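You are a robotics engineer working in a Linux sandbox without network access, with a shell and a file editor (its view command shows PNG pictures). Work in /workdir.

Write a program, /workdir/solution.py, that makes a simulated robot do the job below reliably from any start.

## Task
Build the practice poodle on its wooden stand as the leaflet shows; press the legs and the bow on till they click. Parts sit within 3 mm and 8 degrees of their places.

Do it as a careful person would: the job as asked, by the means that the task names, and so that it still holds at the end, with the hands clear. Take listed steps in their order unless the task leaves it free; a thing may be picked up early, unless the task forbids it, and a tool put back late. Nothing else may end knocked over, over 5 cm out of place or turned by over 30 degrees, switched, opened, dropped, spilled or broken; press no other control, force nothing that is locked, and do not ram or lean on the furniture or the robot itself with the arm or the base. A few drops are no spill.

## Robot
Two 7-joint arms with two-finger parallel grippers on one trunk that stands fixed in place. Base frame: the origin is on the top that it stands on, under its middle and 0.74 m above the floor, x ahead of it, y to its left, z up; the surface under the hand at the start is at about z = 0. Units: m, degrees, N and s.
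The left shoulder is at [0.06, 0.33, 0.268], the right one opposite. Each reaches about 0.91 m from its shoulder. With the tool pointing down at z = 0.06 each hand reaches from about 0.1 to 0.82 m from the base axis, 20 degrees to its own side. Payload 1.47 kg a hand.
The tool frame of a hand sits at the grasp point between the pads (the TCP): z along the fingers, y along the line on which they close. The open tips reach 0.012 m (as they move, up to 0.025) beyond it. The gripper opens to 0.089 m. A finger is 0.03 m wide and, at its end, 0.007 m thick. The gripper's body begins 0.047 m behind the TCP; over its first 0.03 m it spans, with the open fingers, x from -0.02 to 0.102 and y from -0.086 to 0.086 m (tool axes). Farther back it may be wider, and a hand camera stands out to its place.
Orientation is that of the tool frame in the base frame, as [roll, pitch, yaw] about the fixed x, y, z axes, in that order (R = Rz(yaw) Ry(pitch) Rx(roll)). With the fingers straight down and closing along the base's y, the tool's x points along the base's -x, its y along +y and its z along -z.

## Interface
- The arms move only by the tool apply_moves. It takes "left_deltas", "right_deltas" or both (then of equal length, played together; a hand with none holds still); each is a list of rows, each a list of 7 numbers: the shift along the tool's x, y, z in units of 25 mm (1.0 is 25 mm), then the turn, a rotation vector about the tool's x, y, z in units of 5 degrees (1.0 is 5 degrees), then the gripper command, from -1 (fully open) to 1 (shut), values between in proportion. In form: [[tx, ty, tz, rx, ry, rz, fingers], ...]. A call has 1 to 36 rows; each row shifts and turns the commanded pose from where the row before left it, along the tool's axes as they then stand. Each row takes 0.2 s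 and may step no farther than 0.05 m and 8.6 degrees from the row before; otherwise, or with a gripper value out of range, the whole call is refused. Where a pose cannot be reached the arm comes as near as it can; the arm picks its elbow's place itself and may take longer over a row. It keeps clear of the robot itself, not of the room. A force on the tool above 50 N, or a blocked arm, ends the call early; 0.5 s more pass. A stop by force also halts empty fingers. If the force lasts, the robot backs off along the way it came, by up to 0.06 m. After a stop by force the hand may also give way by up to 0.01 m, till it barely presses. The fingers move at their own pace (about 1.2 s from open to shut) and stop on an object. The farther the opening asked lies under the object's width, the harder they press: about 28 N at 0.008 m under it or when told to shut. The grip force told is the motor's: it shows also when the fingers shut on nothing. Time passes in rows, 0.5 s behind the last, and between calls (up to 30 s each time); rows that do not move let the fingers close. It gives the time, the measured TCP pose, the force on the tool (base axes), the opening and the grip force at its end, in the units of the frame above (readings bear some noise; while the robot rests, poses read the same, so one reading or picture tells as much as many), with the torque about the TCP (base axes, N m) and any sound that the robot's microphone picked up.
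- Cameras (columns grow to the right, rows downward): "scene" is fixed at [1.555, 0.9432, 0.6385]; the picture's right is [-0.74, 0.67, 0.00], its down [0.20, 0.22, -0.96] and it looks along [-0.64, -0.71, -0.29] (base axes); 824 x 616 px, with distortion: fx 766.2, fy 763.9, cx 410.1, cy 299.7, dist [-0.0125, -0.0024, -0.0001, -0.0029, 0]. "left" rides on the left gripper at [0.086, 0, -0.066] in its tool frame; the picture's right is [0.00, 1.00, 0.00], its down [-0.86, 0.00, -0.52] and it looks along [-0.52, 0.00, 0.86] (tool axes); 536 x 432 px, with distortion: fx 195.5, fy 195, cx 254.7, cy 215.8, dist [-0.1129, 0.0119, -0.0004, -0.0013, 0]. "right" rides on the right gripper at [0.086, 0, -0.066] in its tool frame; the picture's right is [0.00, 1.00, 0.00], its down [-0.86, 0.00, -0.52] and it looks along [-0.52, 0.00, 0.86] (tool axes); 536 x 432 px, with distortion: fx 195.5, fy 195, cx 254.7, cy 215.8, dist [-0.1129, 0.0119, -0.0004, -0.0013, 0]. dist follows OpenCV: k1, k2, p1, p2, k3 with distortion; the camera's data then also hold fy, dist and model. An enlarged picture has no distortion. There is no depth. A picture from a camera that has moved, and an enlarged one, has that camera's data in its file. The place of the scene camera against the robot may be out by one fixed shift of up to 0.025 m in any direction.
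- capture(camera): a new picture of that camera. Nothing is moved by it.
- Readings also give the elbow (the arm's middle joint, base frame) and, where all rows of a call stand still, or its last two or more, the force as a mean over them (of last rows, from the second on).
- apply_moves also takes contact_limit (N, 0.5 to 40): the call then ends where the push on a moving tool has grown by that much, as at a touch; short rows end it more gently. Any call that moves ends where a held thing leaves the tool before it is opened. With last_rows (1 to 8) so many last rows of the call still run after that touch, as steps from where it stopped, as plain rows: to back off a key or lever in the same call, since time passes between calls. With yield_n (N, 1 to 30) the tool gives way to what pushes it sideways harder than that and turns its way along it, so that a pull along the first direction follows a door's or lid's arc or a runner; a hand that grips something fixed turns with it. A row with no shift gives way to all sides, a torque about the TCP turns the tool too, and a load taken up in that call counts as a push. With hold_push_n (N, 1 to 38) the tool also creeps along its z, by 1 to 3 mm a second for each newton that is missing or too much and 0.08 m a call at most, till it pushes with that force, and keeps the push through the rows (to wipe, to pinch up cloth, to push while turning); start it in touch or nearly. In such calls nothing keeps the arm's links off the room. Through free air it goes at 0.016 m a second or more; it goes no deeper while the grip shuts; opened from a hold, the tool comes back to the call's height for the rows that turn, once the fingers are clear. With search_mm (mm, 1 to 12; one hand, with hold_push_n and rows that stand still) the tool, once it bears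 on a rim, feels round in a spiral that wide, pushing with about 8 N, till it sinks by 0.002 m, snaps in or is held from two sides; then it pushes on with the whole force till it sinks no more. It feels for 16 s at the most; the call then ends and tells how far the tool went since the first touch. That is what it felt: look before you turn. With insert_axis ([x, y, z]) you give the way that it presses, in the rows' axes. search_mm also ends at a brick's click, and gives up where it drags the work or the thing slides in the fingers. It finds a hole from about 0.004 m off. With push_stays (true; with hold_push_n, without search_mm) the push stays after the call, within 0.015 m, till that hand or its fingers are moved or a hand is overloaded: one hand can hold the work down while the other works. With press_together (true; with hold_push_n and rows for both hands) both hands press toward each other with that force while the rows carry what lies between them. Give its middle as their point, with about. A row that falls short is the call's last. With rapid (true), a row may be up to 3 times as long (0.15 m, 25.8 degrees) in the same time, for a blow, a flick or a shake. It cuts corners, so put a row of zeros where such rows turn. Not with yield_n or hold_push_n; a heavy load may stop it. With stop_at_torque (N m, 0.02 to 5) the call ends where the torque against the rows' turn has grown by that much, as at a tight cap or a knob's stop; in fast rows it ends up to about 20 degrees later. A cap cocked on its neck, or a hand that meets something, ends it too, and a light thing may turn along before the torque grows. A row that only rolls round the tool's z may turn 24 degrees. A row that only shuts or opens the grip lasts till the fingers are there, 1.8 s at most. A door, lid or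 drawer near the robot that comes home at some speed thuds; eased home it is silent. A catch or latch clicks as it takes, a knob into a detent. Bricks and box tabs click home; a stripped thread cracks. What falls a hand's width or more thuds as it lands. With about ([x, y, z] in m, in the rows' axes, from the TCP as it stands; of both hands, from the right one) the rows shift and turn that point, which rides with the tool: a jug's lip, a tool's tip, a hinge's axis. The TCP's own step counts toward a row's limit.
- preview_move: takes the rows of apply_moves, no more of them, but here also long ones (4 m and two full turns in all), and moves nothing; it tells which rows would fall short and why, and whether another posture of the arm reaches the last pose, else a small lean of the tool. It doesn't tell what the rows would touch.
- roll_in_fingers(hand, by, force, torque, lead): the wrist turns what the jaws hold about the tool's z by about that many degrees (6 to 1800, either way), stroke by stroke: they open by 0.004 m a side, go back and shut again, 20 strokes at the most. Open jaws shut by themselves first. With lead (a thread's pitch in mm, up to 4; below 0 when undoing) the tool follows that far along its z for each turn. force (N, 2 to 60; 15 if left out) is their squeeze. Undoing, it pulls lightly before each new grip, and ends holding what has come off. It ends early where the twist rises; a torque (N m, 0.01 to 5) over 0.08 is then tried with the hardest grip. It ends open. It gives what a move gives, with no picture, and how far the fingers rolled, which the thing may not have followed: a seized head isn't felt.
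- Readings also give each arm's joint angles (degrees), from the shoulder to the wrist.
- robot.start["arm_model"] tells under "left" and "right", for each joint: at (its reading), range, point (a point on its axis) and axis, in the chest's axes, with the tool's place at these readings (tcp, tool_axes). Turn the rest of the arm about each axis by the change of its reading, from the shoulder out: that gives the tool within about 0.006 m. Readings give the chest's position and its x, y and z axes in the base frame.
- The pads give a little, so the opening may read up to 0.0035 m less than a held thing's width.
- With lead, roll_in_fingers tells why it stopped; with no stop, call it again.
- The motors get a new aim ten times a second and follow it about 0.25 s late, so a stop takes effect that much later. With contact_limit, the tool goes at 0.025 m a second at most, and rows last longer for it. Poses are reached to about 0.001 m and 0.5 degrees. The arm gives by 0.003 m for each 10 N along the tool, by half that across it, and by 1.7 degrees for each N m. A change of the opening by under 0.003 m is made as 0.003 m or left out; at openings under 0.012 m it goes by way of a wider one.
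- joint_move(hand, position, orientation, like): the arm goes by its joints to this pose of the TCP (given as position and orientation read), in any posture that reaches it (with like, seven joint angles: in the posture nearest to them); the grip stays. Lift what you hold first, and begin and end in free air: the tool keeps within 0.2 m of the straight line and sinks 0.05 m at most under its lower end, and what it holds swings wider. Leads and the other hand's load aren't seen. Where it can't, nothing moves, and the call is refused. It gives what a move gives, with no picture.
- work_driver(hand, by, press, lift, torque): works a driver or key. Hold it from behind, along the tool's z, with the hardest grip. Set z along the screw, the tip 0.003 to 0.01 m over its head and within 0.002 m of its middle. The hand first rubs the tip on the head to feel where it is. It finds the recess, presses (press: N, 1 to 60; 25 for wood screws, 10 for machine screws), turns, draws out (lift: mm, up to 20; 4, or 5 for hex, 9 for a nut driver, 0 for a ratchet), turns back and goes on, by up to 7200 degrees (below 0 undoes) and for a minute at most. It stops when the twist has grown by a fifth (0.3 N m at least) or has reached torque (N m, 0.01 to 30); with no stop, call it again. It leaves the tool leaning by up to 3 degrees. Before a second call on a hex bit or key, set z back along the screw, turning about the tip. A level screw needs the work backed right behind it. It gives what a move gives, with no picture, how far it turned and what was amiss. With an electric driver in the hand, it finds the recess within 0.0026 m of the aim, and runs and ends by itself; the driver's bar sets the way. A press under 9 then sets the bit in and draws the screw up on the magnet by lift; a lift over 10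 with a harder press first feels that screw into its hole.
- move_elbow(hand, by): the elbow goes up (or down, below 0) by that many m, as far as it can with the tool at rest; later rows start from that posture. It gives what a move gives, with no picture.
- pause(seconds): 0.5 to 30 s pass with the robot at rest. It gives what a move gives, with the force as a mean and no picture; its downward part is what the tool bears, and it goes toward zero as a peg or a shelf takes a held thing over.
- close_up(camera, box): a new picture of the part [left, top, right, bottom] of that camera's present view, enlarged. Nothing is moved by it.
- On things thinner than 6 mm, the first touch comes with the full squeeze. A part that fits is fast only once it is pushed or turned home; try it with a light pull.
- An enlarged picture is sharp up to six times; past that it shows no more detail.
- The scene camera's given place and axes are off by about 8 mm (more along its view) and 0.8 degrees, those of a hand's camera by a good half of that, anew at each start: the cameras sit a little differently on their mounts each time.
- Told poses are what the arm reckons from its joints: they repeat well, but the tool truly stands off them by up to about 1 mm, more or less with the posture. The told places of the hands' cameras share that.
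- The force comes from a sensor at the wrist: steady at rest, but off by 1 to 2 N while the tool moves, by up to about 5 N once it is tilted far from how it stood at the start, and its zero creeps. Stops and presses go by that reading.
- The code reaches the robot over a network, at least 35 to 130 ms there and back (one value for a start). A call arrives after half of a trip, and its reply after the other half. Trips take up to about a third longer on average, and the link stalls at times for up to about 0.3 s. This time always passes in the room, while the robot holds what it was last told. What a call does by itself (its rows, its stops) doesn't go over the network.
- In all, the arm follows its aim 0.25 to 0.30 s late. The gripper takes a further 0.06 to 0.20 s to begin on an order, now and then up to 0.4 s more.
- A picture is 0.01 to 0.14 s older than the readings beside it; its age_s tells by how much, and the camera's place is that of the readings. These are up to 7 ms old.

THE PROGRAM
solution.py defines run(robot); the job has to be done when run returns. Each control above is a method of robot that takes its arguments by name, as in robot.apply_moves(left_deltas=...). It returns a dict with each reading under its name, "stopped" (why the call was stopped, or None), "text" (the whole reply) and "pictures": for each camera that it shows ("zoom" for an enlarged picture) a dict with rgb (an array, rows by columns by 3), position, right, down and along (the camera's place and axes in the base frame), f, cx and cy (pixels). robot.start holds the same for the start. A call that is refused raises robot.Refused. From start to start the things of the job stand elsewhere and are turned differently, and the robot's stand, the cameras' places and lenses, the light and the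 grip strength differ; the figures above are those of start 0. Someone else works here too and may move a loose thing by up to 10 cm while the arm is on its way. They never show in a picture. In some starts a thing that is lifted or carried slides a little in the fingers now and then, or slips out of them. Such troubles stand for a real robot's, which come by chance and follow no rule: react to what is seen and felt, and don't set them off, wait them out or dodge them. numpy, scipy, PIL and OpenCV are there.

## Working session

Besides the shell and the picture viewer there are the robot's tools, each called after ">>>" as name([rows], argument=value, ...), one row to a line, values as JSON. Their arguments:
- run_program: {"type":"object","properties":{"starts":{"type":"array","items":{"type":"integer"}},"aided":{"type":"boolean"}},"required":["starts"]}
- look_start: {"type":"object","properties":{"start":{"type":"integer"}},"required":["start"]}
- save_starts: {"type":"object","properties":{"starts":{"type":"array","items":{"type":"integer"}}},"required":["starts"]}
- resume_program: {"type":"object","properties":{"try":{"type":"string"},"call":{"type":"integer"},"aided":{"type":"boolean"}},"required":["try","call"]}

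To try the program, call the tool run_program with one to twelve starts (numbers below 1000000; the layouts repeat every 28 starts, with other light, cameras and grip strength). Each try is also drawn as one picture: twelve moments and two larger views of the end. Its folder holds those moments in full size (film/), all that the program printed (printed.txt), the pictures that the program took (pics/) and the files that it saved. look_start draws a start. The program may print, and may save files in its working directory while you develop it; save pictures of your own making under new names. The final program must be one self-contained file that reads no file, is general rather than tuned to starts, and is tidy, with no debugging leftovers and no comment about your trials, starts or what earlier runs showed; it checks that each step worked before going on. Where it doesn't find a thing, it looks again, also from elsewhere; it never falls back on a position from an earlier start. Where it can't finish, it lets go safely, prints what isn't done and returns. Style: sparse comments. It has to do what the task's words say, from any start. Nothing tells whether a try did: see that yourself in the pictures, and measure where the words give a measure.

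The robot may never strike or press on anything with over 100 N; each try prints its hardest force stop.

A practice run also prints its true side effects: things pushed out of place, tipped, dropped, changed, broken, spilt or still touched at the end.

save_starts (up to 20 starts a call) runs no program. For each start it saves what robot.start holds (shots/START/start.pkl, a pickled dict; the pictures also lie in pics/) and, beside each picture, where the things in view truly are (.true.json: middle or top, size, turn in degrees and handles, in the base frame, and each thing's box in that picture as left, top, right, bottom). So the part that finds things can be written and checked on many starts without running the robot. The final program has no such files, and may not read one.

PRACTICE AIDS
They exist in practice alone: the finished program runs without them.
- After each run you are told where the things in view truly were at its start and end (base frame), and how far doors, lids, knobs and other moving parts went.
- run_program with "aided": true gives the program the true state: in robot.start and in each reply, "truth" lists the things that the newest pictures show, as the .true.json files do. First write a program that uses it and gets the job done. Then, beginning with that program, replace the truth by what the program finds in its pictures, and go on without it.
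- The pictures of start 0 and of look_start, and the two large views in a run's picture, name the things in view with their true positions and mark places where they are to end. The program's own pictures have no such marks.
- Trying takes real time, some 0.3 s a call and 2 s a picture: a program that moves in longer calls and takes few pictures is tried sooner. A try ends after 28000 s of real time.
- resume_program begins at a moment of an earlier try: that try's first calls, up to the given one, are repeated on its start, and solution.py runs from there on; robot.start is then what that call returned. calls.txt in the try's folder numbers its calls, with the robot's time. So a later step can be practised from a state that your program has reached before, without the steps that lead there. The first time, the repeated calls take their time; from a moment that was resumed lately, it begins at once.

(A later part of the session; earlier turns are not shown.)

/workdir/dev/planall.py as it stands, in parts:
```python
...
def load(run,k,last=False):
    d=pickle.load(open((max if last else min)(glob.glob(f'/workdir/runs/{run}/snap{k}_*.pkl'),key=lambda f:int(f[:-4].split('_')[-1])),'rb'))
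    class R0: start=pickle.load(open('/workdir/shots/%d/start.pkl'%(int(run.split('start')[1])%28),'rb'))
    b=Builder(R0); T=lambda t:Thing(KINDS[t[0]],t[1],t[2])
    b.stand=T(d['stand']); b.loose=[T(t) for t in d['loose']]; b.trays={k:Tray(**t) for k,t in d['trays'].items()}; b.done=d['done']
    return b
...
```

```bash
cd /workdir && cat src/f_*.py
```

```text
# ---------------------------------------------------------------- the bench

class Bench:
    """What is known of the table, and the ways of getting about on it and looking at it."""

    def __init__(self, robot):
        self.arms = {side: Arm(robot, side) for side in ("left", "right")}
        for arm, other in permutations(self.arms.values()):
            arm.neighbour = np.vstack(other.links(other.posture(*other.station)))
        self.stand, self.trays, self.loose = None, {}, []
        self.hold, self.busy, self.done = None, None, 0

    def seat(self, step, stand=None):
        stand = stand or self.stand
        return Thing(step.kind, stand.point(*step.seat), stand.R)

    def floor(self, points, inset=0):
        """The height of the table, tray or stand under the points."""
        in_tray = np.any([tray.inset(points) > inset for tray in self.trays.values()], axis=0)
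        on_stand = (np.abs((points - self.stand.p) @ self.stand.R)[..., :2] + inset < (100, 60)).all(-1)
        return np.maximum(18.0 * on_stand, TRAY_FLOOR * in_tray)

    def layout(self):
        """The point between the trays, and axes with x pointing away from the leaflet."""
        left, right = self.trays["left"].centre, self.trays["right"].centre
        return (left + right) / 2, turn("z", bearing(left - right) - 90)

    def parts(self):
        return self.loose + [self.seat(step) for step in STEPS[:self.done]]

    def room(self, without=None):
        """Points on all that the hands must keep clear of."""
        clouds = [thing.points for thing in (self.stand, *self.parts()) if thing is not without]
        clouds += [circles(ARM_BASE, *arm.shoulder[:2]) for arm in self.arms.values()]
        for side, tray in self.trays.items():
            clouds += [tray.centre + circles([(4, z)], x, y) @ tray.axes.T for x, y, z in TRAY_PEGS[side]]
        edge = np.linspace(-1, 1, 120)
        outline = np.array([*product(edge, (-1, 1)), *product((-1, 1), edge)])
        for tray, inset in product(self.trays.values(), (0, 4)):
            clouds.append(tray.centre + np.c_[outline * (tray.half - inset), np.full(480, TRAY_RIM)] @ tray.axes.T)
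        middle, axes = self.layout()
        leaflet = [(-185 - 0.7 * z, y, z) for y in range(-240, 241, 12) for z in range(0, 265, 12)]
        return np.vstack([*clouds, middle + leaflet @ axes.T])

    def boxes(self, arm):
        return self.hold.boxes if self.hold else hand_boxes(arm.width)

    def leeway(self, arm, room, poses):
        boxes = self.boxes(arm)
        return min(min(clearance(room, p, R, boxes), lowest(p, R, boxes) - TRAY_RIM) for p, R in poses)

    def travel(self, arm, p, R, detour=True):
        """Goes up, swings across by the joints, clear of everything, and comes down to the pose."""
        def raised(place, axes, joints, z):
            for height in np.arange(z, place[2] + 5, -20):
                higher = arm.posture(at_height(place, height), axes)
                if higher is not None:
                    return at_height(place, height), higher
            return place, joints

        room, goal, best = self.room(), arm.posture(p, R), (0, None, None)
        if goal is None:
            raise Failed(f"out of the {arm.side} arm's reach")
        low = 400 if arm.R[:, 2] @ R[:, 2] < 0.5 else p[2] if self.hold else min(p[2], arm.p[2])
        for z in np.arange(low, max(low, 440) + 1, 20):
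            (start, first), (end, last) = raised(*arm.aim, arm.joints, z), raised(p, R, goal, z)
            way = np.linspace(first, last, 25)
            gap = min(self.leeway(arm, room, [arm.forward(between)[:2] for between in way]), *map(arm.elbow_room, way))
            best = max(best, (gap, start, end), key=lambda option: option[0])
            if gap >= 20:
                break
        gap, start, end = best
        if gap < 5:
            if not detour:
                raise Failed(f"no free way for the {arm.side} arm")
            self.travel(arm, *arm.station, detour=False)
            return self.travel(arm, p, R, detour=False)
        if start[2] > arm.aim[0][2]:
            arm.move(start, step=25)
        arm.swing(end, R)
        if end[2] > p[2]:
            arm.move(p)

    def hover(self, arm, p, R, spot):
        """Brings the camera over the spot, at a height from which the tool can go level to above p."""
        def in_sight(place):
            hidden = self.hold and off_line(self.hold.points, arm.camera, R.T @ (spot - place)) < 12
            blocked = len(taller) and off_line(taller, place + R @ arm.camera, spot) < 8
            return arm.would_see(spot, place, R) and not hidden and not blocked

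        room, over = self.room(), at_height(spot - R @ arm.camera - p, 0)
        taller = np.array([point for part in self.parts() if cdist(part.points, [spot]).min() > 25
                           for point in part.points if point[2] > spot[2]])
        offsets = [(-back, aside, 0) for back in range(0, 141, 10) for aside in range(-120, 121, 40)]
        offsets.sort(key=lambda offset: np.hypot(offset[0], 1.5 * offset[1]))
        for shift in *(over + offsets @ turn("z", heading_of(R)).T), np.zeros(3):
            line = np.linspace(p + shift, p, 6)
            while self.leeway(arm, room, [(q, R) for q in line]) < 20:
                line += 10 * UP
            if (in_sight(line[0]) or not shift.any()) and arm.reaches(R, line[0], line[-1]):
                return self.travel(arm, line[0], R)
        return self.travel(arm, p, R)

    def park(self):
        if self.busy:
            self.travel(self.busy, *self.busy.station, detour=False)
        self.busy = None

    def use(self, side):
        if self.busy is not self.arms[side]:
            self.park()
        self.busy = self.arms[side]
        return self.busy

    def nearer(self, p):
        return min(self.arms, key=lambda side: apart(p, self.arms[side].shoulder))

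    def find_stand(self, view):
        centre, facing = (self.stand.p, self.stand.yaw) if self.stand else (np.array([480.0, 0, 0]), 100)
        shape = STAND[:1] + [piece for step in STEPS[:self.done] for piece in shifted(step.kind.shape, *step.seat)]
        for found in view.scan(Thing(KINDS["stand"], np.zeros(3)), centre, 250, 4, range(0, 180, 10), 2):
            ways = sorted((found, found.turned(180 * UP)), key=lambda way: abs(wrap(way.yaw - facing)))
            first, second = (view.match_yaw(view.match(way, 30, 2.0, shape), 0.7, 1.2, shape) for way in ways)
            stand = second if second.score > first.score + 0.05 else first
            mark(view, [found, first, second], "stand")
            if found.score > (0.25 if self.done else 0.45) and found.score + stand.score > 0.75:
                if not self.done or apart(stand.p, centre) > 3 or abs(wrap(stand.yaw - facing)) > 2:
                    self.stand = stand
                return True
        return False

    def find_stand_again(self, arm):
        if not self.find_stand(self.look_over(arm, self.stand.p)):
            self.travel(arm, *arm.station)
            if not any(self.find_stand(either.look(self.stand.p, 260)) for either in self.arms.values()):
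                raise Failed("the stand was not found")

    def track_stand(self, arm):
        """Follows small shifts of the stand, as long as the body doesn't hide it."""
        if all(step.kind.name != "body" for step in STEPS[:self.done]):
            view = arm.look(self.stand.p, 140)
            seen = view.match_yaw(view.match(self.stand, 15, 2.0, STAND[:1]), 0.7, 1.2, STAND[:1])
            mark(view, [seen], "track")
            if seen.score > 0.5:
                self.stand = seen

    def calibrate(self, arm):
        """Finds how the hand's camera sits on its mount, from the stand's pins seen from several sides."""
        views, azimuth = [], arm.azimuth(self.stand.p)
        for heading, lean, back, z in ((0, 0, 86, 190), (-110, 0, 0, 130), (0, 0, 0, 130), (110, 0, 0, 130),
                                       (60, -20, 0, 110)):
            arm.swing(at_height(self.stand.p - back * toward(azimuth + heading), z), tool_axes(azimuth + heading, lean))
            views.append(arm.look(self.stand.point(0, 0, 30), 80))

        def misses(x):
            tops = x[6:].reshape(4, 3)
            errors = [[10 * (tops[:, 2].mean() - 38)]]
            for view, k, uv in sights:
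                view.remount(x[:6])
                errors.append((view.pixel(tops[k]) - uv) / view.f * np.linalg.norm(view.eye - tops[k]))
            return np.concatenate(errors)

        stand, mount = self.stand, arm.mount
        for reach in (12, 4):
            sights = []
            for view in views:
                view.remount(mount)
                pins = view.match(stand, 1.5 * reach, 0.8, STAND[1:])
                for k, (x, y) in enumerate(LEG_PLACES):
                    seen = view.match(view.match(pins, reach, 0.4, pin(4, 18, 38, x, y)), 1, 0.2, pin(4, 28, 38, x, y))
                    if seen.score > 0.3 and view.shows(seen.point(x, y, 38), 15):
                        sights.append((view, k, view.pixel(seen.point(x, y, 38))))
            guess = np.concatenate([mount] + [stand.point(x, y, 38) for x, y in LEG_PLACES])
            fit = least_squares(misses, guess, loss="soft_l1", f_scale=0.3)
            mount, tops = fit.x[:6], fit.x[6:].reshape(4, 3)
            stand = replace(stand, p=at_height(tops.mean(0), 0), R=turn("z", bearing([1, -1, 1, -1] @ tops)))
        dbg("cal", arm.side, len(sights), np.abs(fit.fun).mean(), np.abs(fit.fun).max(), fit.x[:6])
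        if len(sights) < 16 or np.percentile(np.abs(fit.fun), 90) > 0.6:
            return False
        arm.mount, self.stand = mount, stand
        return True

    def get_ready(self, arm):
        for ahead, inward in ((0, 0), (60, 0.3), (-20, 0.45), (60, 0)):
            arm.swing(at_height(arm.shoulder * [1, 1 - inward, 1] + [420 + ahead, 0, 0], 420), tool_axes(0, 10))
            view = arm.look()
            view.white = arm.white = table_white(view, np.array([420.0, 0.3 * arm.shoulder[1], 0]))
            if self.find_stand(view) and self.calibrate(arm):
                view.remount(arm.mount)
                for tray in find_trays(view, self.stand.p, 600, 3):
                    if (tray.centre - self.stand.p)[1] * arm.shoulder[1] > 0:
                        self.trays[arm.side] = tray
                        return arm.swing(*arm.station)
        raise Failed("the stand or a tray was not found")

    def look_over(self, arm, centre, radius=230):
        azimuth, nearest = arm.azimuth(centre), 320
        if arm.side == "right":
            azimuth, nearest = max(azimuth, -5), 490
        eye = at_height(arm.shoulder + toward(azimuth) * np.clip(apart(centre, arm.shoulder), nearest, 560), 500)
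        R = tool_axes(azimuth, 10)
        self.travel(arm, eye - R @ arm.camera, R)
        return arm.look(at_height(centre, 0), radius)

    def missing(self, kind):
        return sum(step.kind is kind for step in STEPS[self.done:]) - sum(thing.kind is kind for thing in self.loose)

    def is_new(self, thing, view=None):
        """False for a part that is known already, and for a print on the leaflet."""
        middle, axes = self.layout()
        x, y, _ = (thing.middle - middle) @ axes
        return (x > -215 or abs(y) > 260) and not any(
            view.hides(part, thing.middle) if view else np.linalg.norm(thing.middle - part.middle) < 16
            for part in self.parts())

    def recognise(self, view, thing):
        """The resting part, if the picture shows it there."""
        kind = thing.kind
        thing = view.match(thing.lowered(self.floor(thing.middle)), 5, kind.grain)
        sharp = view.match(thing, 2, 0.7, kind.mark).score if kind.mark else thing.score - 0.25
        mark(view, [thing], "sharp %.2f" % sharp)
        return thing if sharp > 0.25 and thing.score > 0.35 and thing.score + sharp > 0.85 else None

    def take_stock(self, arm, first=False):
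        """Looks over the arm's tray, forgets the parts that have gone and notes those that have turned up."""
        tray = self.trays[arm.side]
        centre = tray.centre + tray.axes[:, 1] * (30 if arm.side == "left" else 0)
        view = self.look_over(arm, centre)
        for tray in find_trays(view, tray.centre, 300, 1.5):
            if first or apart(tray.centre, self.trays[arm.side].centre) > 5:
                self.trays[arm.side] = tray
        for thing in [thing for thing in self.loose if view.shows(thing.middle, 20)]:
            seen = view.match(thing, 6, thing.kind.grain)
            if seen.score < 0.3 or apart(seen.p, thing.p) > 4:
                mark(view, [seen], "gone")
                self.loose.remove(thing)
        kinds = [kind for kind in KINDS.values() if kind.side == arm.side and self.missing(kind) > 0]
        for kind in sorted(kinds, key=lambda k: k.mark is None):
            model = Thing(kind, np.zeros(3), kind.rest).lowered(TRAY_FLOOR)
            for guess in view.scan(model, centre, 250, kind.grain, (0,) if kind.round else range(0, 360, 15)):
                thing = self.missing(kind) > 0 and self.is_new(guess, view) and self.recognise(view, guess)
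                self.note(thing if first or not thing else self.inspect(arm, thing))

    def note(self, thing):
        if thing:
            self.loose.append(thing)

    def hunt(self, kind, last):
        """Looks all over the table for a part that may have fallen or rolled."""
        own, other = (self.trays[side].centre for side in sorted(self.trays, key=lambda side: side != kind.side))
        lies = [kind.rest, turn("y", 45), turn("y", 92), turn("y", 135)]
        if not kind.round:
            lies = [np.eye(3)] + [turn(axis, tilt) for axis in "xy" for tilt in (-90, -45, 45, 90)]
        tried = []
        for centre in last, own, *(self.stand.point(0, y, 0) for y in (90, -90)), 1.3 * own - 0.3 * other, other:
            view, guesses = self.look_over(self.use(self.nearer(centre)), centre, 260), []
            for R in lies:
                model = Thing(kind, np.zeros(3), R).lowered(TRAY_FLOOR)
                yaws = (0,) if kind.round and R is kind.rest else range(0, 360, 20)
                guesses += view.scan(model, centre, 280, 1.4 * kind.grain, yaws, 8)
            fresh = [guess for guess in guesses if guess.score > 0.38 and self.is_new(guess, view)
                     and all(apart(guess.middle, p) > 20 for p in tried)]
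            mark(view, distinct(fresh, 3), "hunt")
            for guess in distinct(fresh, 3):
                tried.append(guess.middle)
                self.note(self.inspect(self.use(self.nearer(guess.middle)), guess))
                if self.missing(kind) <= 0:
                    return

    def look_around(self, arm, thing, margin=25):
        """Pictures of the thing from above and from three sides, as far as the hand gets there."""
        views, room, azimuth = [], self.room(), arm.azimuth(thing.middle)
        arm.grip(OPEN)
        for heading, backs in ((-110, (130, 70)), (0, (130, 70)), (0, (0,)), (110, (130, 70))):
            for rise, back, lean in product((70, 115, 175), backs, (0, 24, -24)):
                R = tool_axes(azimuth + heading, lean)
                p = at_height(thing.middle + back * toward(azimuth + heading) - R @ arm.camera,
                              thing.points[:, 2].min() + thing.kind.height + rise)
                if arm.would_see(thing.middle, p, R) and self.leeway(arm, room, [(p, R)]) >= 20 and arm.reaches(R, p):
                    self.travel(arm, p, R)
                    views.append(arm.look(thing.middle, thing.kind.size + margin, tall=0.8))
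                    break
        return views

    def inspect(self, arm, guess):
        """The loose part near the guess, as it shows from several sides; None if it isn't there."""
        views, floor = self.look_around(arm, guess), self.floor(guess.middle)
        if len(views) < 2:
            return guess if guess.tilt < 1 and guess.score > 0.5 else None
        thing = fit_pose(views, guess, floor)
        sunk = (self.floor(thing.points, inset=6) - thing.points[:, 2]).max()
        dbg("inspected", thing.middle, "tilt", thing.tilt, "sunk", sunk, thing.score, [mark(v, [thing]) for v in views] and "")
        if thing.score < 0.37 or sunk > 6 or not self.is_new(thing):
            return None
        thing = thing.righted() if thing.tilt < 7 else thing
        return thing.lowered(floor) if thing.tilt < 1 and sunk > -3 else replace(thing, p=thing.p + max(sunk, 0) * UP)

    def free_spots(self, arm, thing):
        """Roomy places to set a part down, tilted like the thing."""
        def ground_plan(points, half):
            plan = np.zeros((2 * half + 1,) * 2, np.uint8)
            plan[tuple(np.clip(np.rint((points @ axes)[:, :2] / 4).astype(int) + half, 0, 2 * half).T)] = 1
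            return plan

        (middle, axes), found = self.layout(), []
        x, y = np.mgrid[-480:481:4, -480:481:4]
        spots = middle + np.dstack([x, y, 0 * x]) @ axes.T
        free = np.uint8((ground_plan(self.room() - middle, 120) == 0) & (np.abs(x) < 160) & (np.abs(y) < 430))
        space = 4 * cv2.distanceTransform(free, cv2.DIST_L2, 5)
        reach = np.linalg.norm((spots - arm.shoulder)[..., :2], axis=2)
        bonus = 50 + 20 * (self.floor(spots) == TRAY_FLOOR) - np.abs(reach - 450) / 10
        for yaw in range(0, 360, 30):
            lie = thing.turned(yaw * UP)
            gap = cv2.erode(space, ground_plan(lie.points - lie.middle, 25))
            merit = (np.minimum(gap, 35) + bonus) * (gap > 10)
            for _ in range(6):
                spot = spots[np.unravel_index(merit.argmax(), merit.shape)]
                if merit.max() > 0:
                    found.append(replace(lie, p=lie.p + spot - lie.middle).lowered(self.floor(spot)))
                merit[np.hypot(spots[..., 0] - spot[0], spots[..., 1] - spot[1]) < 50] = 0
        return found
```

```bash
cd /workdir && cat src/g_*.py src/z_*.py; cat dev/rep.py
```

```text
# ---------------------------------------------------------------- building

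class Builder(Bench):
    def __init__(self, robot):
        super().__init__(robot)
        self.last = self.source = None
        self.snags, self.mishaps, self.doubts = [], [], []

    def measure(self, arm, thing):
        kind = thing.kind
        view = arm.look(thing.middle, kind.size + 12)
        seen = view.match(thing, 8, 0.9)
        if not kind.round:
            seen = view.match_yaw(seen, 2, 0.9)
        mark(view, [seen], "meas")
        if seen.score < 0.35:
            raise Failed(f"the {kind.name} is no longer where it was")
        if kind.mark and thing.tilt < 1:
            seen = view.match(seen, 2, 0.25, kind.mark)
            if not kind.round:
                seen = view.match_yaw(seen, 0.5, 0.3, kind.mark)
            mark(view, [seen], "mark")
        return seen

    def confirm(self, arm, thing):
        view = arm.look(thing.middle, thing.kind.size + 15)
        here, around = (view.match(thing, reach, 0.9) for reach in (2, 12))
        mark(view, [here], "confirm %s %.2f " % (arm.R.T @ (around.p - thing.p), around.score))
        if here.score < max(0.22, 0.8 * around.score):
            raise Failed(f"the {thing.kind.name} has moved")

    def pick(self, arm, thing, hold):
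        kind = thing.kind
        arm.grip(hold.width + SLACK)
        p, R = hold.tool(thing)
        over = (thing.points[:, 2].max() - lowest(p, R, self.boxes(arm)) + 8) * UP
        if self.mishaps:
            self.snags.append(p - 200 * R[:, 2])
        self.hover(arm, p + over + 30 * UP, R, thing.middle)
        self.loose.remove(thing)
        thing = self.measure(arm, thing)
        p, R = hold.tool(thing)
        arm.move((at_height(p, arm.aim[0][2] - 10), R), p + over, step=30)
        self.confirm(arm, thing)
        if not arm.feel(p, 5, 5) and arm.p[2] > p[2] + 1.5:
            self.snags.append(arm.p + arm.R @ [0, (hold.width + SLACK) / 2 + 3, fingertip(hold.width)])
            raise Failed(f"something is in the way to the {kind.name}")
        self.confirm(arm, thing)
        arm.grip(hold.width - 10)
        dbg("hold", arm.R.T @ (thing.p - arm.p) - hold.p, arm.width)
        if not arm.gripping or arm.width > hold.width + 4:
            raise Failed(f"the {kind.name} was not gripped")
        x, _, z = arm.R.T @ (thing.p - arm.p)
        self.hold = replace(hold, p=np.array([x, hold.p[1], z]), R=arm.R.T @ thing.R)
        self.source, self.snags = thing, []

    def let_go(self, arm):
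        """Opens the fingers and lifts them clear of the part."""
        top = self.hold.thing(arm.p, arm.R).points[:, 2].max()
        arm.grip(self.hold.width + SLACK)
        self.hold = None
        arm.move(arm.aim[0] + (top + 25 - lowest(arm.p, arm.R, self.boxes(arm)[:1])) * UP, step=25)

    def set_down(self, arm, goal):
        p, R = self.hold.tool(goal)
        self.hover(arm, p + 40 * UP, R, p + R @ arm.camera)
        arm.move(p + 25 * UP, step=25)
        arm.feel(p - 12 * UP, 3, 3)
        dbg("setdown", goal.p, arm.p - p)
        self.last = goal.p
        self.let_go(arm)
        self.note(self.inspect(arm, goal))

    def goals(self, arm, step, thing):
        """Where the thing may go, by rank: on its seat, to a better place, part way back upright, or just aside.

        A part that is turned far may be let go just over the surface, as the leaning fingers touch down first.
        """
        upright = self.free_spots(arm, thing.righted())
        if thing.tilt < 1:
            return [self.seat(step).twins(), upright]
        tilts = [tilt for tilt in sorted({max(thing.tilt - by, 0) for by in (120, 104, 88, 72)})
                 if tilt < 10 or thing.kind.height < 2 * thing.kind.radius]
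        partly = [[spot.raised(7) for spot in self.free_spots(arm, thing.righted(tilt))] for tilt in tilts]
        return [[], upright, *partly, self.free_spots(arm, thing)]

    def fetch(self, step):
        """Takes a part for the step in a hold that can put it on; else moves it to a better place and returns None."""
        kind = step.kind
        self.take_stock(self.use(kind.side))
        if self.missing(kind) > 0:
            self.hunt(kind, self.last)
        things = sorted((t for t in self.loose if t.kind is kind), key=lambda t: apart(t.p, self.stand.p))
        for thing in things:
            room = np.vstack([self.room(without=thing), *self.snags])
            choices = [(arm, 5 * (side != kind.side) + 4 * self.mishaps.count(side), self.goals(arm, step, thing))
                       for side, arm in self.arms.items() if apart(thing.middle, arm.shoulder) < 830]
            plan = plan_move(thing, choices, room, self.floor)
            if plan:
                arm, hold, goal, rank = plan
                dbg("plan", arm.side, rank, hold.cost, hold.p, "clear", [clearance(room, *hold.tool(t), hand_boxes(hold.width + SLACK)) // .1 / 10 for t in (thing, goal)], "tilt", goal.tilt)
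                self.last = thing.p
                self.pick(self.use(arm.side), thing, hold)
                return self.set_down(arm, goal) if rank else (arm, self.stand.R.T @ goal.R)
        self.snags = []
        raise Failed(f"the {kind.name} is out of reach" if things else f"no {kind.name} was found")

    def find_peg(self, arm, step):
        """The stand's pose as judged by the step's peg."""
        view = arm.look(self.stand.point(*step.points.mean(0)), np.ptp(step.points[:, 1]) / 2 + 18)
        seen = view.match(view.match(self.stand, 6, 0.2, step.peg), 1, 0.2, step.peg)
        mark(view, [seen], "peg %s" % (seen.p - self.stand.p)[:2])
        return seen

    def line_up(self, arm, step, lie):
        """Brings the held part over its peg and returns its seat."""
        def seat_on(stand):
            return replace(self.seat(step, stand), R=stand.R @ lie)

        over = (step.rise + 15 + 1.3 * min(step.kind.radius, 30)) * UP
        for again in False, True, True:
            seat = seat_on(self.stand)
            p, R = self.hold.tool(seat)
            self.hover(arm, p + over + 10 * UP, R, self.stand.point(*step.points.mean(0)))
            self.track_stand(arm)
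            if apart(self.seat(step).p, seat.p) > 10:
                continue
            sight = self.find_peg(arm, step)
            if sight.score > (0.22 if again and apart(sight.p, self.stand.p) < 2.5 else 0.38):
                p, R = self.hold.tool(seat_on(sight))
                arm.move((at_height(p, arm.aim[0][2]), R), p + over, step=25)
                return seat_on(best_of([sight, self.find_peg(arm, step)]))
            self.find_stand_again(arm)
        self.last = self.seat(step).p
        raise Failed(f"the place for the {step.kind.name} was not found")

    def insert(self, arm, step, seat):
        """Lowers the part over its peg; where it lands on top instead, feels for the hole."""
        def sinks(*forces):
            for force in forces:
                if arm.gripping and arm.p[2] > p[2] + 2.5:
                    if arm.feel(at_height(arm.aim[0], p[2] - 10), 3 if rise < 25 else 5, force) and force < 8:
                        raise Failed(f"the {step.kind.name} found no seat")
                    dbg("inserted", arm.p - p)
            return arm.p[2] - p[2] < max(min(rise - 3.5, 9), rise - 25) or not arm.gripping

        (p, R), rise = self.hold.tool(seat), step.rise
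        for ahead in (0, 5, -5):
            aim = p + ahead * np.cross(UP, R[:, 1]) + (rise + 7) * UP
            arm.move((at_height(arm.aim[0], max(arm.p[2], aim[2])), R), aim, step=12)
            if sinks(6, 12, 18) if step.clicks else sinks(6, 10):
                return
            arm.search()
            dbg("searched", arm.p - p)
            if sinks(6):
                return
        raise Failed(f"the {step.kind.name} would not go on")

    def find_skew(self, arm, seat):
        """The part as it shows from above, and how far it is turned on its peg."""
        self.hover(arm, seat.middle + 70 * UP, arm.axes_along(seat.p, seat.yaw + 90), seat.middle)
        seen = self.measure(arm, seat)
        dbg("skew", seen.p - seat.p, wrap(seen.yaw - seat.yaw))
        return seen, wrap(seen.yaw - seat.yaw)

    def straighten(self, arm, seat):
        """Turns the bow on its pin till it sits crosswise."""
        arm.grip(32)
        for _ in range(3):
            bow, skew = self.find_skew(arm, seat)
            if abs(skew) < 3:
                return
            p, R = bow.point(0, 0, 6) + fingertip(13) * UP, arm.axes_along(seat.p, seat.yaw + 90)
            arm.move((at_height(p, arm.aim[0][2]), turn("z", skew) @ R), p + 20 * UP, step=25)
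            if arm.feel(p, 5, 4):
                arm.grip(8)
                arm.play(arm.rows(p, R, 1, ease=False), stop_at_torque=0.2)
                arm.grip(32)
            arm.move(p + 45 * UP, step=25)

    def press_home(self, arm, part):
        """Presses on the part with the shut fingertips till it clicks."""
        top = part.point(0, 0, 17 if part.kind.name == "bow" else part.kind.height) + fingertip(0) * UP
        arm.grip(0)
        self.travel(arm, top + 30 * UP, arm.axes_along(top, part.yaw))
        if not arm.feel(top - 4 * UP, 3, 3):
            dbg("touch", arm.p - top)
            arm.press((10, 18, 25, 31, 36, 40, 42, 42, 42))
        arm.move(top + 30 * UP)

    def fasten(self, arm, step, part):
        """Sees to it that a part on its peg has clicked home and, if it is the bow, sits straight."""
        kind = step.kind
        for again in False, True, True, True:
            if "snap" in arm.heard:
                break
            with suppress(*TROUBLES):
                if again:
                    self.find_stand_again(arm)
                    part = self.seat(step)
                if not kind.round:
                    self.straighten(arm, part)
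                self.press_home(arm, part)
        if "snap" not in arm.heard:
            self.doubts.append(f"the {kind.name} was not heard to click")
        if not kind.round and abs(self.find_skew(arm, part)[1]) > 8:
            self.doubts.append(f"the {kind.name} sits askew")

    def sits(self, arm, seat):
        view = arm.look(seat.middle, seat.kind.size + 15)
        seen = view.match(seat, 8, 0.9)
        if not seat.kind.round:
            seen = best_of([view.match_yaw(seen, 2, 0.9), view.match(seat, 8, 0.5, seat.kind.mark)])
        mark(view, [seen], "check %s %.1f " % ((seen.p - seat.p)[:2], wrap(seen.yaw - seat.yaw)))
        return seen.score > 0.28 and apart(seen.p, seat.p) < 5

    def find_on_peg(self, step):
        """Looks from several sides whether a missing part is on its peg after all; True if that finishes the step."""
        arm, seat = self.busy, self.seat(step)
        views = self.look_around(arm, seat.raised(step.rise / 2), margin=25 + step.rise / 2)
        if len(views) < 2:
            return False
        seen = best_of(triangulate(views, seat.raised(z), 8, 0.9) for z in np.arange(0, step.rise, 6))
        dbg("onpeg", seen.p - seat.p, seen.score, [mark(v, [seen]) for v in views] and "")
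        if seen.score < 0.28 or apart(seen.p, seat.p) > 5 or seen.p[2] < seat.p[2] - 6:
            return False
        if seen.p[2] > seat.p[2] + 4 and not step.clicks:
            self.note(seen)
            return False
        self.done += 1
        if step.clicks:
            self.fasten(arm, step, seen)
        return True

    def mount(self, step, arm, lie):
        name, seat = step.kind.name, self.line_up(arm, step, lie)
        if not arm.holding:
            raise Failed(f"the {name} slipped in the fingers")
        self.insert(arm, step, seat)
        self.last = seat.p
        self.let_go(arm)
        if not self.sits(arm, seat) and "snap" not in arm.heard:
            raise Failed(f"the {name} is not in its place")
        self.done += 1
        if step.clicks:
            self.fasten(arm, step, seat)

    def attempt(self, step):
        for arm in self.arms.values():
            arm.obstacles = np.array([max(part.points, key=UP.dot) for part in (self.stand, *self.parts())])
            arm.heard = ""
        if self.mishaps:
            with suppress(*TROUBLES):
                self.find_stand_again(self.busy)
        if self.missing(step.kind) > 0 and apart(self.last, self.seat(step).p) < 60 and self.find_on_peg(step):
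            return
        fetched = self.fetch(step)
        if fetched:
            self.mount(step, *fetched)

    def recover(self, arm):
        """Leaves the hand empty and in the clear after something went wrong."""
        if self.hold and arm.holding:
            held = self.hold.thing(arm.p, arm.R)
            for spots in self.free_spots(arm, held.righted()), [self.source], self.free_spots(arm, held):
                with suppress(*TROUBLES):
                    goal = self.hold and arm.holding and best_pose(arm, self.hold, spots, self.room(), self.floor)[0]
                    if goal:
                        return self.set_down(arm, goal)
        if self.hold:
            self.last = arm.p
            if arm.gripping:
                arm.feel(at_height(arm.aim[0], 0), 5, 3)
            return self.let_go(arm)
        if arm.gripping:
            arm.grip(arm.width + SLACK + 6)
        if arm.reaches(arm.R, arm.p + 40 * UP):
            arm.move(arm.aim[0] + 40 * UP, step=20)

    def set_up(self):
        for arm in self.arms.values():
            arm.swing(*arm.station)
        for arm in self.arms.values():
            self.get_ready(arm)
        for side in self.arms:
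            self.take_stock(self.use(side), first=True)
        self.last = self.stand.p

    def build(self):
        tries = 0
        while self.done < len(STEPS):
            step, before = STEPS[self.done], self.done
            snap(self)
            dbg("STEP", self.done, step.kind.name)
            try:
                self.attempt(step)
            except TROUBLES as trouble:
                dbg("TROUBLE", trouble)
                print(f"{step.kind.name}: {trouble}")
                self.mishaps.append(self.busy.side)
                with suppress(*TROUBLES):
                    self.recover(self.busy)
            tries += 1
            if self.done > before:
                tries, self.mishaps = 0, []
            if tries == 12:
                raise Failed(f"the {step.kind.name} could not be put on")


def run(robot):
    builder = Builder(robot)
    try:
        builder.set_up()
        builder.build()
    except TROUBLES as trouble:
        print(f"Stopped: {trouble}.")
        print("Not done:", ", ".join(step.kind.name for step in STEPS[builder.done:]))
    with suppress(*TROUBLES):
        builder.park()
    for doubt in builder.doubts:
        print(f"Unsure: {doubt}.")
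# short report of a batch: clicks, bow skew, troubles and the lowest scores
import re,glob,sys
for d in sorted(glob.glob(f'/workdir/runs/{sys.argv[1]}_*')):
    t=open(d+'/log.txt').read(); step=0; snaps=[]; low={}; prev=-9
    for l in t.splitlines():
        m=re.search(r'STEP (\d+)',l)
        if m: step=int(m[1])
        if "'snap'" in l: snaps.append(step)
        m=re.search(r'seen (\d+) (peg|meas|check|confirm).* s([-\d.]+)$',l)
        if m:
            if m[2]=='peg':
                if int(m[1])==prev+1: continue
                prev=int(m[1])
            low[m[2]]=min(low.get(m[2],(9,)),(float(m[3]),step,int(m[1])))
    print(d.split('_start')[1],'OK' if snaps==[0,1,2,3,19] else snaps,'skew',[round(float(x),1) for x in re.findall(r'skew \[.*\] ([-\d.]+)',t)],'srch',t.count('searched'),'ref',t.count('REFUSED'),'thud',t.count('thud'),'press',max([0]+[int(x) for x in re.findall(r'press (\d+)',t)]),*['%s %.2f@%d#%d'%(k[:4],*v) for k,v in low.items()])
```

```bash
cd /workdir && cat > dev/camstats.py <<'E'
import pickle,glob,numpy as np,cv2
rows=[]
for d in glob.glob('shots/*'):
    n=int(d.split('/')[1]); s=pickle.load(open(d+'/start.pkl','rb'))
    for side in ('left','right'):
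        im=np.asarray(s['pictures'][side]['rgb']).astype(np.float32)
        crop=im[20:260]
        b=cv2.GaussianBlur(crop,(0,0),1).reshape(-1,3); l=b.sum(1)
        w=np.median(b[l>=np.percentile(l,75)],0)
        g=crop.mean(2)
        noise=np.median(np.abs(g-cv2.GaussianBlur(g,(0,0),1.2)))
        g1=np.hypot(*np.gradient(g)); g2=np.hypot(*np.gradient(cv2.GaussianBlur(g,(0,0),1.5)))
        m=g2>np.percentile(g2,98.5)
        sharp=g1[m].mean()/g2[m].mean()
        rows.append((n,side,w.mean(),np.log(w[0]/w[1]),np.log(w[2]/w[1]),noise,sharp,(crop.min(2)>250).mean(),(crop.max(2)>252).mean()))
names=['white','r/g','b/g','noise','sharp','clipall','clipany']
for k,nm in enumerate(names):
    r=sorted(rows,key=lambda x:x[2+k])
    print(nm,'LOW',[(a[0],a[1][0],round(float(a[2+k]),2)) for a in r[:5]],'\n   HIGH',[(a[0],a[1][0],round(float(a[2+k]),2)) for a in r[::-1][:6]])
E
python dev/camstats.py
```

```text
white LOW [(5026, 'r', 146.35), (5017, 'r', 156.41), (5054, 'r', 158.05), (5066, 'r', 160.24), (5028, 'r', 163.11)] 
   HIGH [(52, 'r', 254.48), (5019, 'l', 249.66), (5068, 'r', 235.96), (5003, 'l', 232.99), (5002, 'r', 232.43), (17, 'r', 232.42)]
r/g LOW [(5022, 'r', -0.36), (25, 'l', -0.09), (5034, 'r', -0.09), (5075, 'l', -0.08), (5020, 'l', -0.07)] 
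   HIGH [(20, 'r', 0.12), (5064, 'r', 0.08), (5050, 'l', 0.07), (5036, 'l', 0.07), (22, 'r', 0.07), (5017, 'r', 0.07)]
b/g LOW [(5036, 'l', -0.15), (5026, 'r', -0.13), (20, 'r', -0.13), (5026, 'l', -0.12), (5059, 'l', -0.12)] 
   HIGH [(5022, 'r', 0.17), (5016, 'r', 0.02), (25, 'l', 0.02), (5075, 'l', 0.01), (5034, 'r', 0.01), (15, 'l', 0.01)]
noise LOW [(5027, 'r', 0.62), (16, 'l', 0.63), (5038, 'r', 0.63), (5073, 'l', 0.64), (5047, 'l', 0.66)] 
   HIGH [(5074, 'l', 1.84), (5052, 'l', 1.84), (5021, 'r', 1.79), (5073, 'r', 1.77), (5046, 'r', 1.77), (5060, 'r', 1.75)]
sharp LOW [(6, 'r', 1.49), (5054, 'r', 1.5), (5060, 'l', 1.51), (5076, 'l', 1.52), (5025, 'r', 1.53)] 
   HIGH [(5060, 'r', 2.08), (9, 'r', 2.07), (5028, 'r', 2.06), (5059, 'l', 2.05), (5004, 'r', 2.03), (5013, 'l', 2.03)]
clipall LOW [(3, 'r', 0.0), (5058, 'l', 0.0), (5058, 'r', 0.0), (5030, 'r', 0.0), (5048, 'l', 0.0)] 
   HIGH [(52, 'r', 0.43), (5019, 'l', 0.08), (5010, 'r', 0.0), (5068, 'r', 0.0), (4, 'r', 0.0), (2, 'r', 0.0)]
clipany LOW [(5058, 'l', 0.0), (5058, 'r', 0.0), (5030, 'r', 0.0), (5048, 'l', 0.0), (5048, 'r', 0.0)] 
   HIGH [(52, 'r', 0.55), (5019, 'l', 0.23), (5068, 'r', 0.08), (5077, 'r', 0.06), (5002, 'r', 0.06), (5019, 'r', 0.04)]
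```

```bash
cd /workdir && python - <<'E'
import pickle,numpy as np,cv2
L=[(5022,'right'),(5026,'right'),(5019,'left'),(5036,'left'),(5074,'left'),(5054,'right')]
ims=[]
for n,s in L:
    im=np.ascontiguousarray(pickle.load(open(f'shots/{n}/start.pkl','rb'))['pictures'][s]['rgb'])
    cv2.putText(im,f'{n} {s}',(5,20),0,0.7,(255,0,0),2); ims.append(im)
cv2.imwrite('v/a.png',np.vstack([np.hstack(ims[:3]),np.hstack(ims[3:])])[...,::-1])
E
```

```text
(no output)
```

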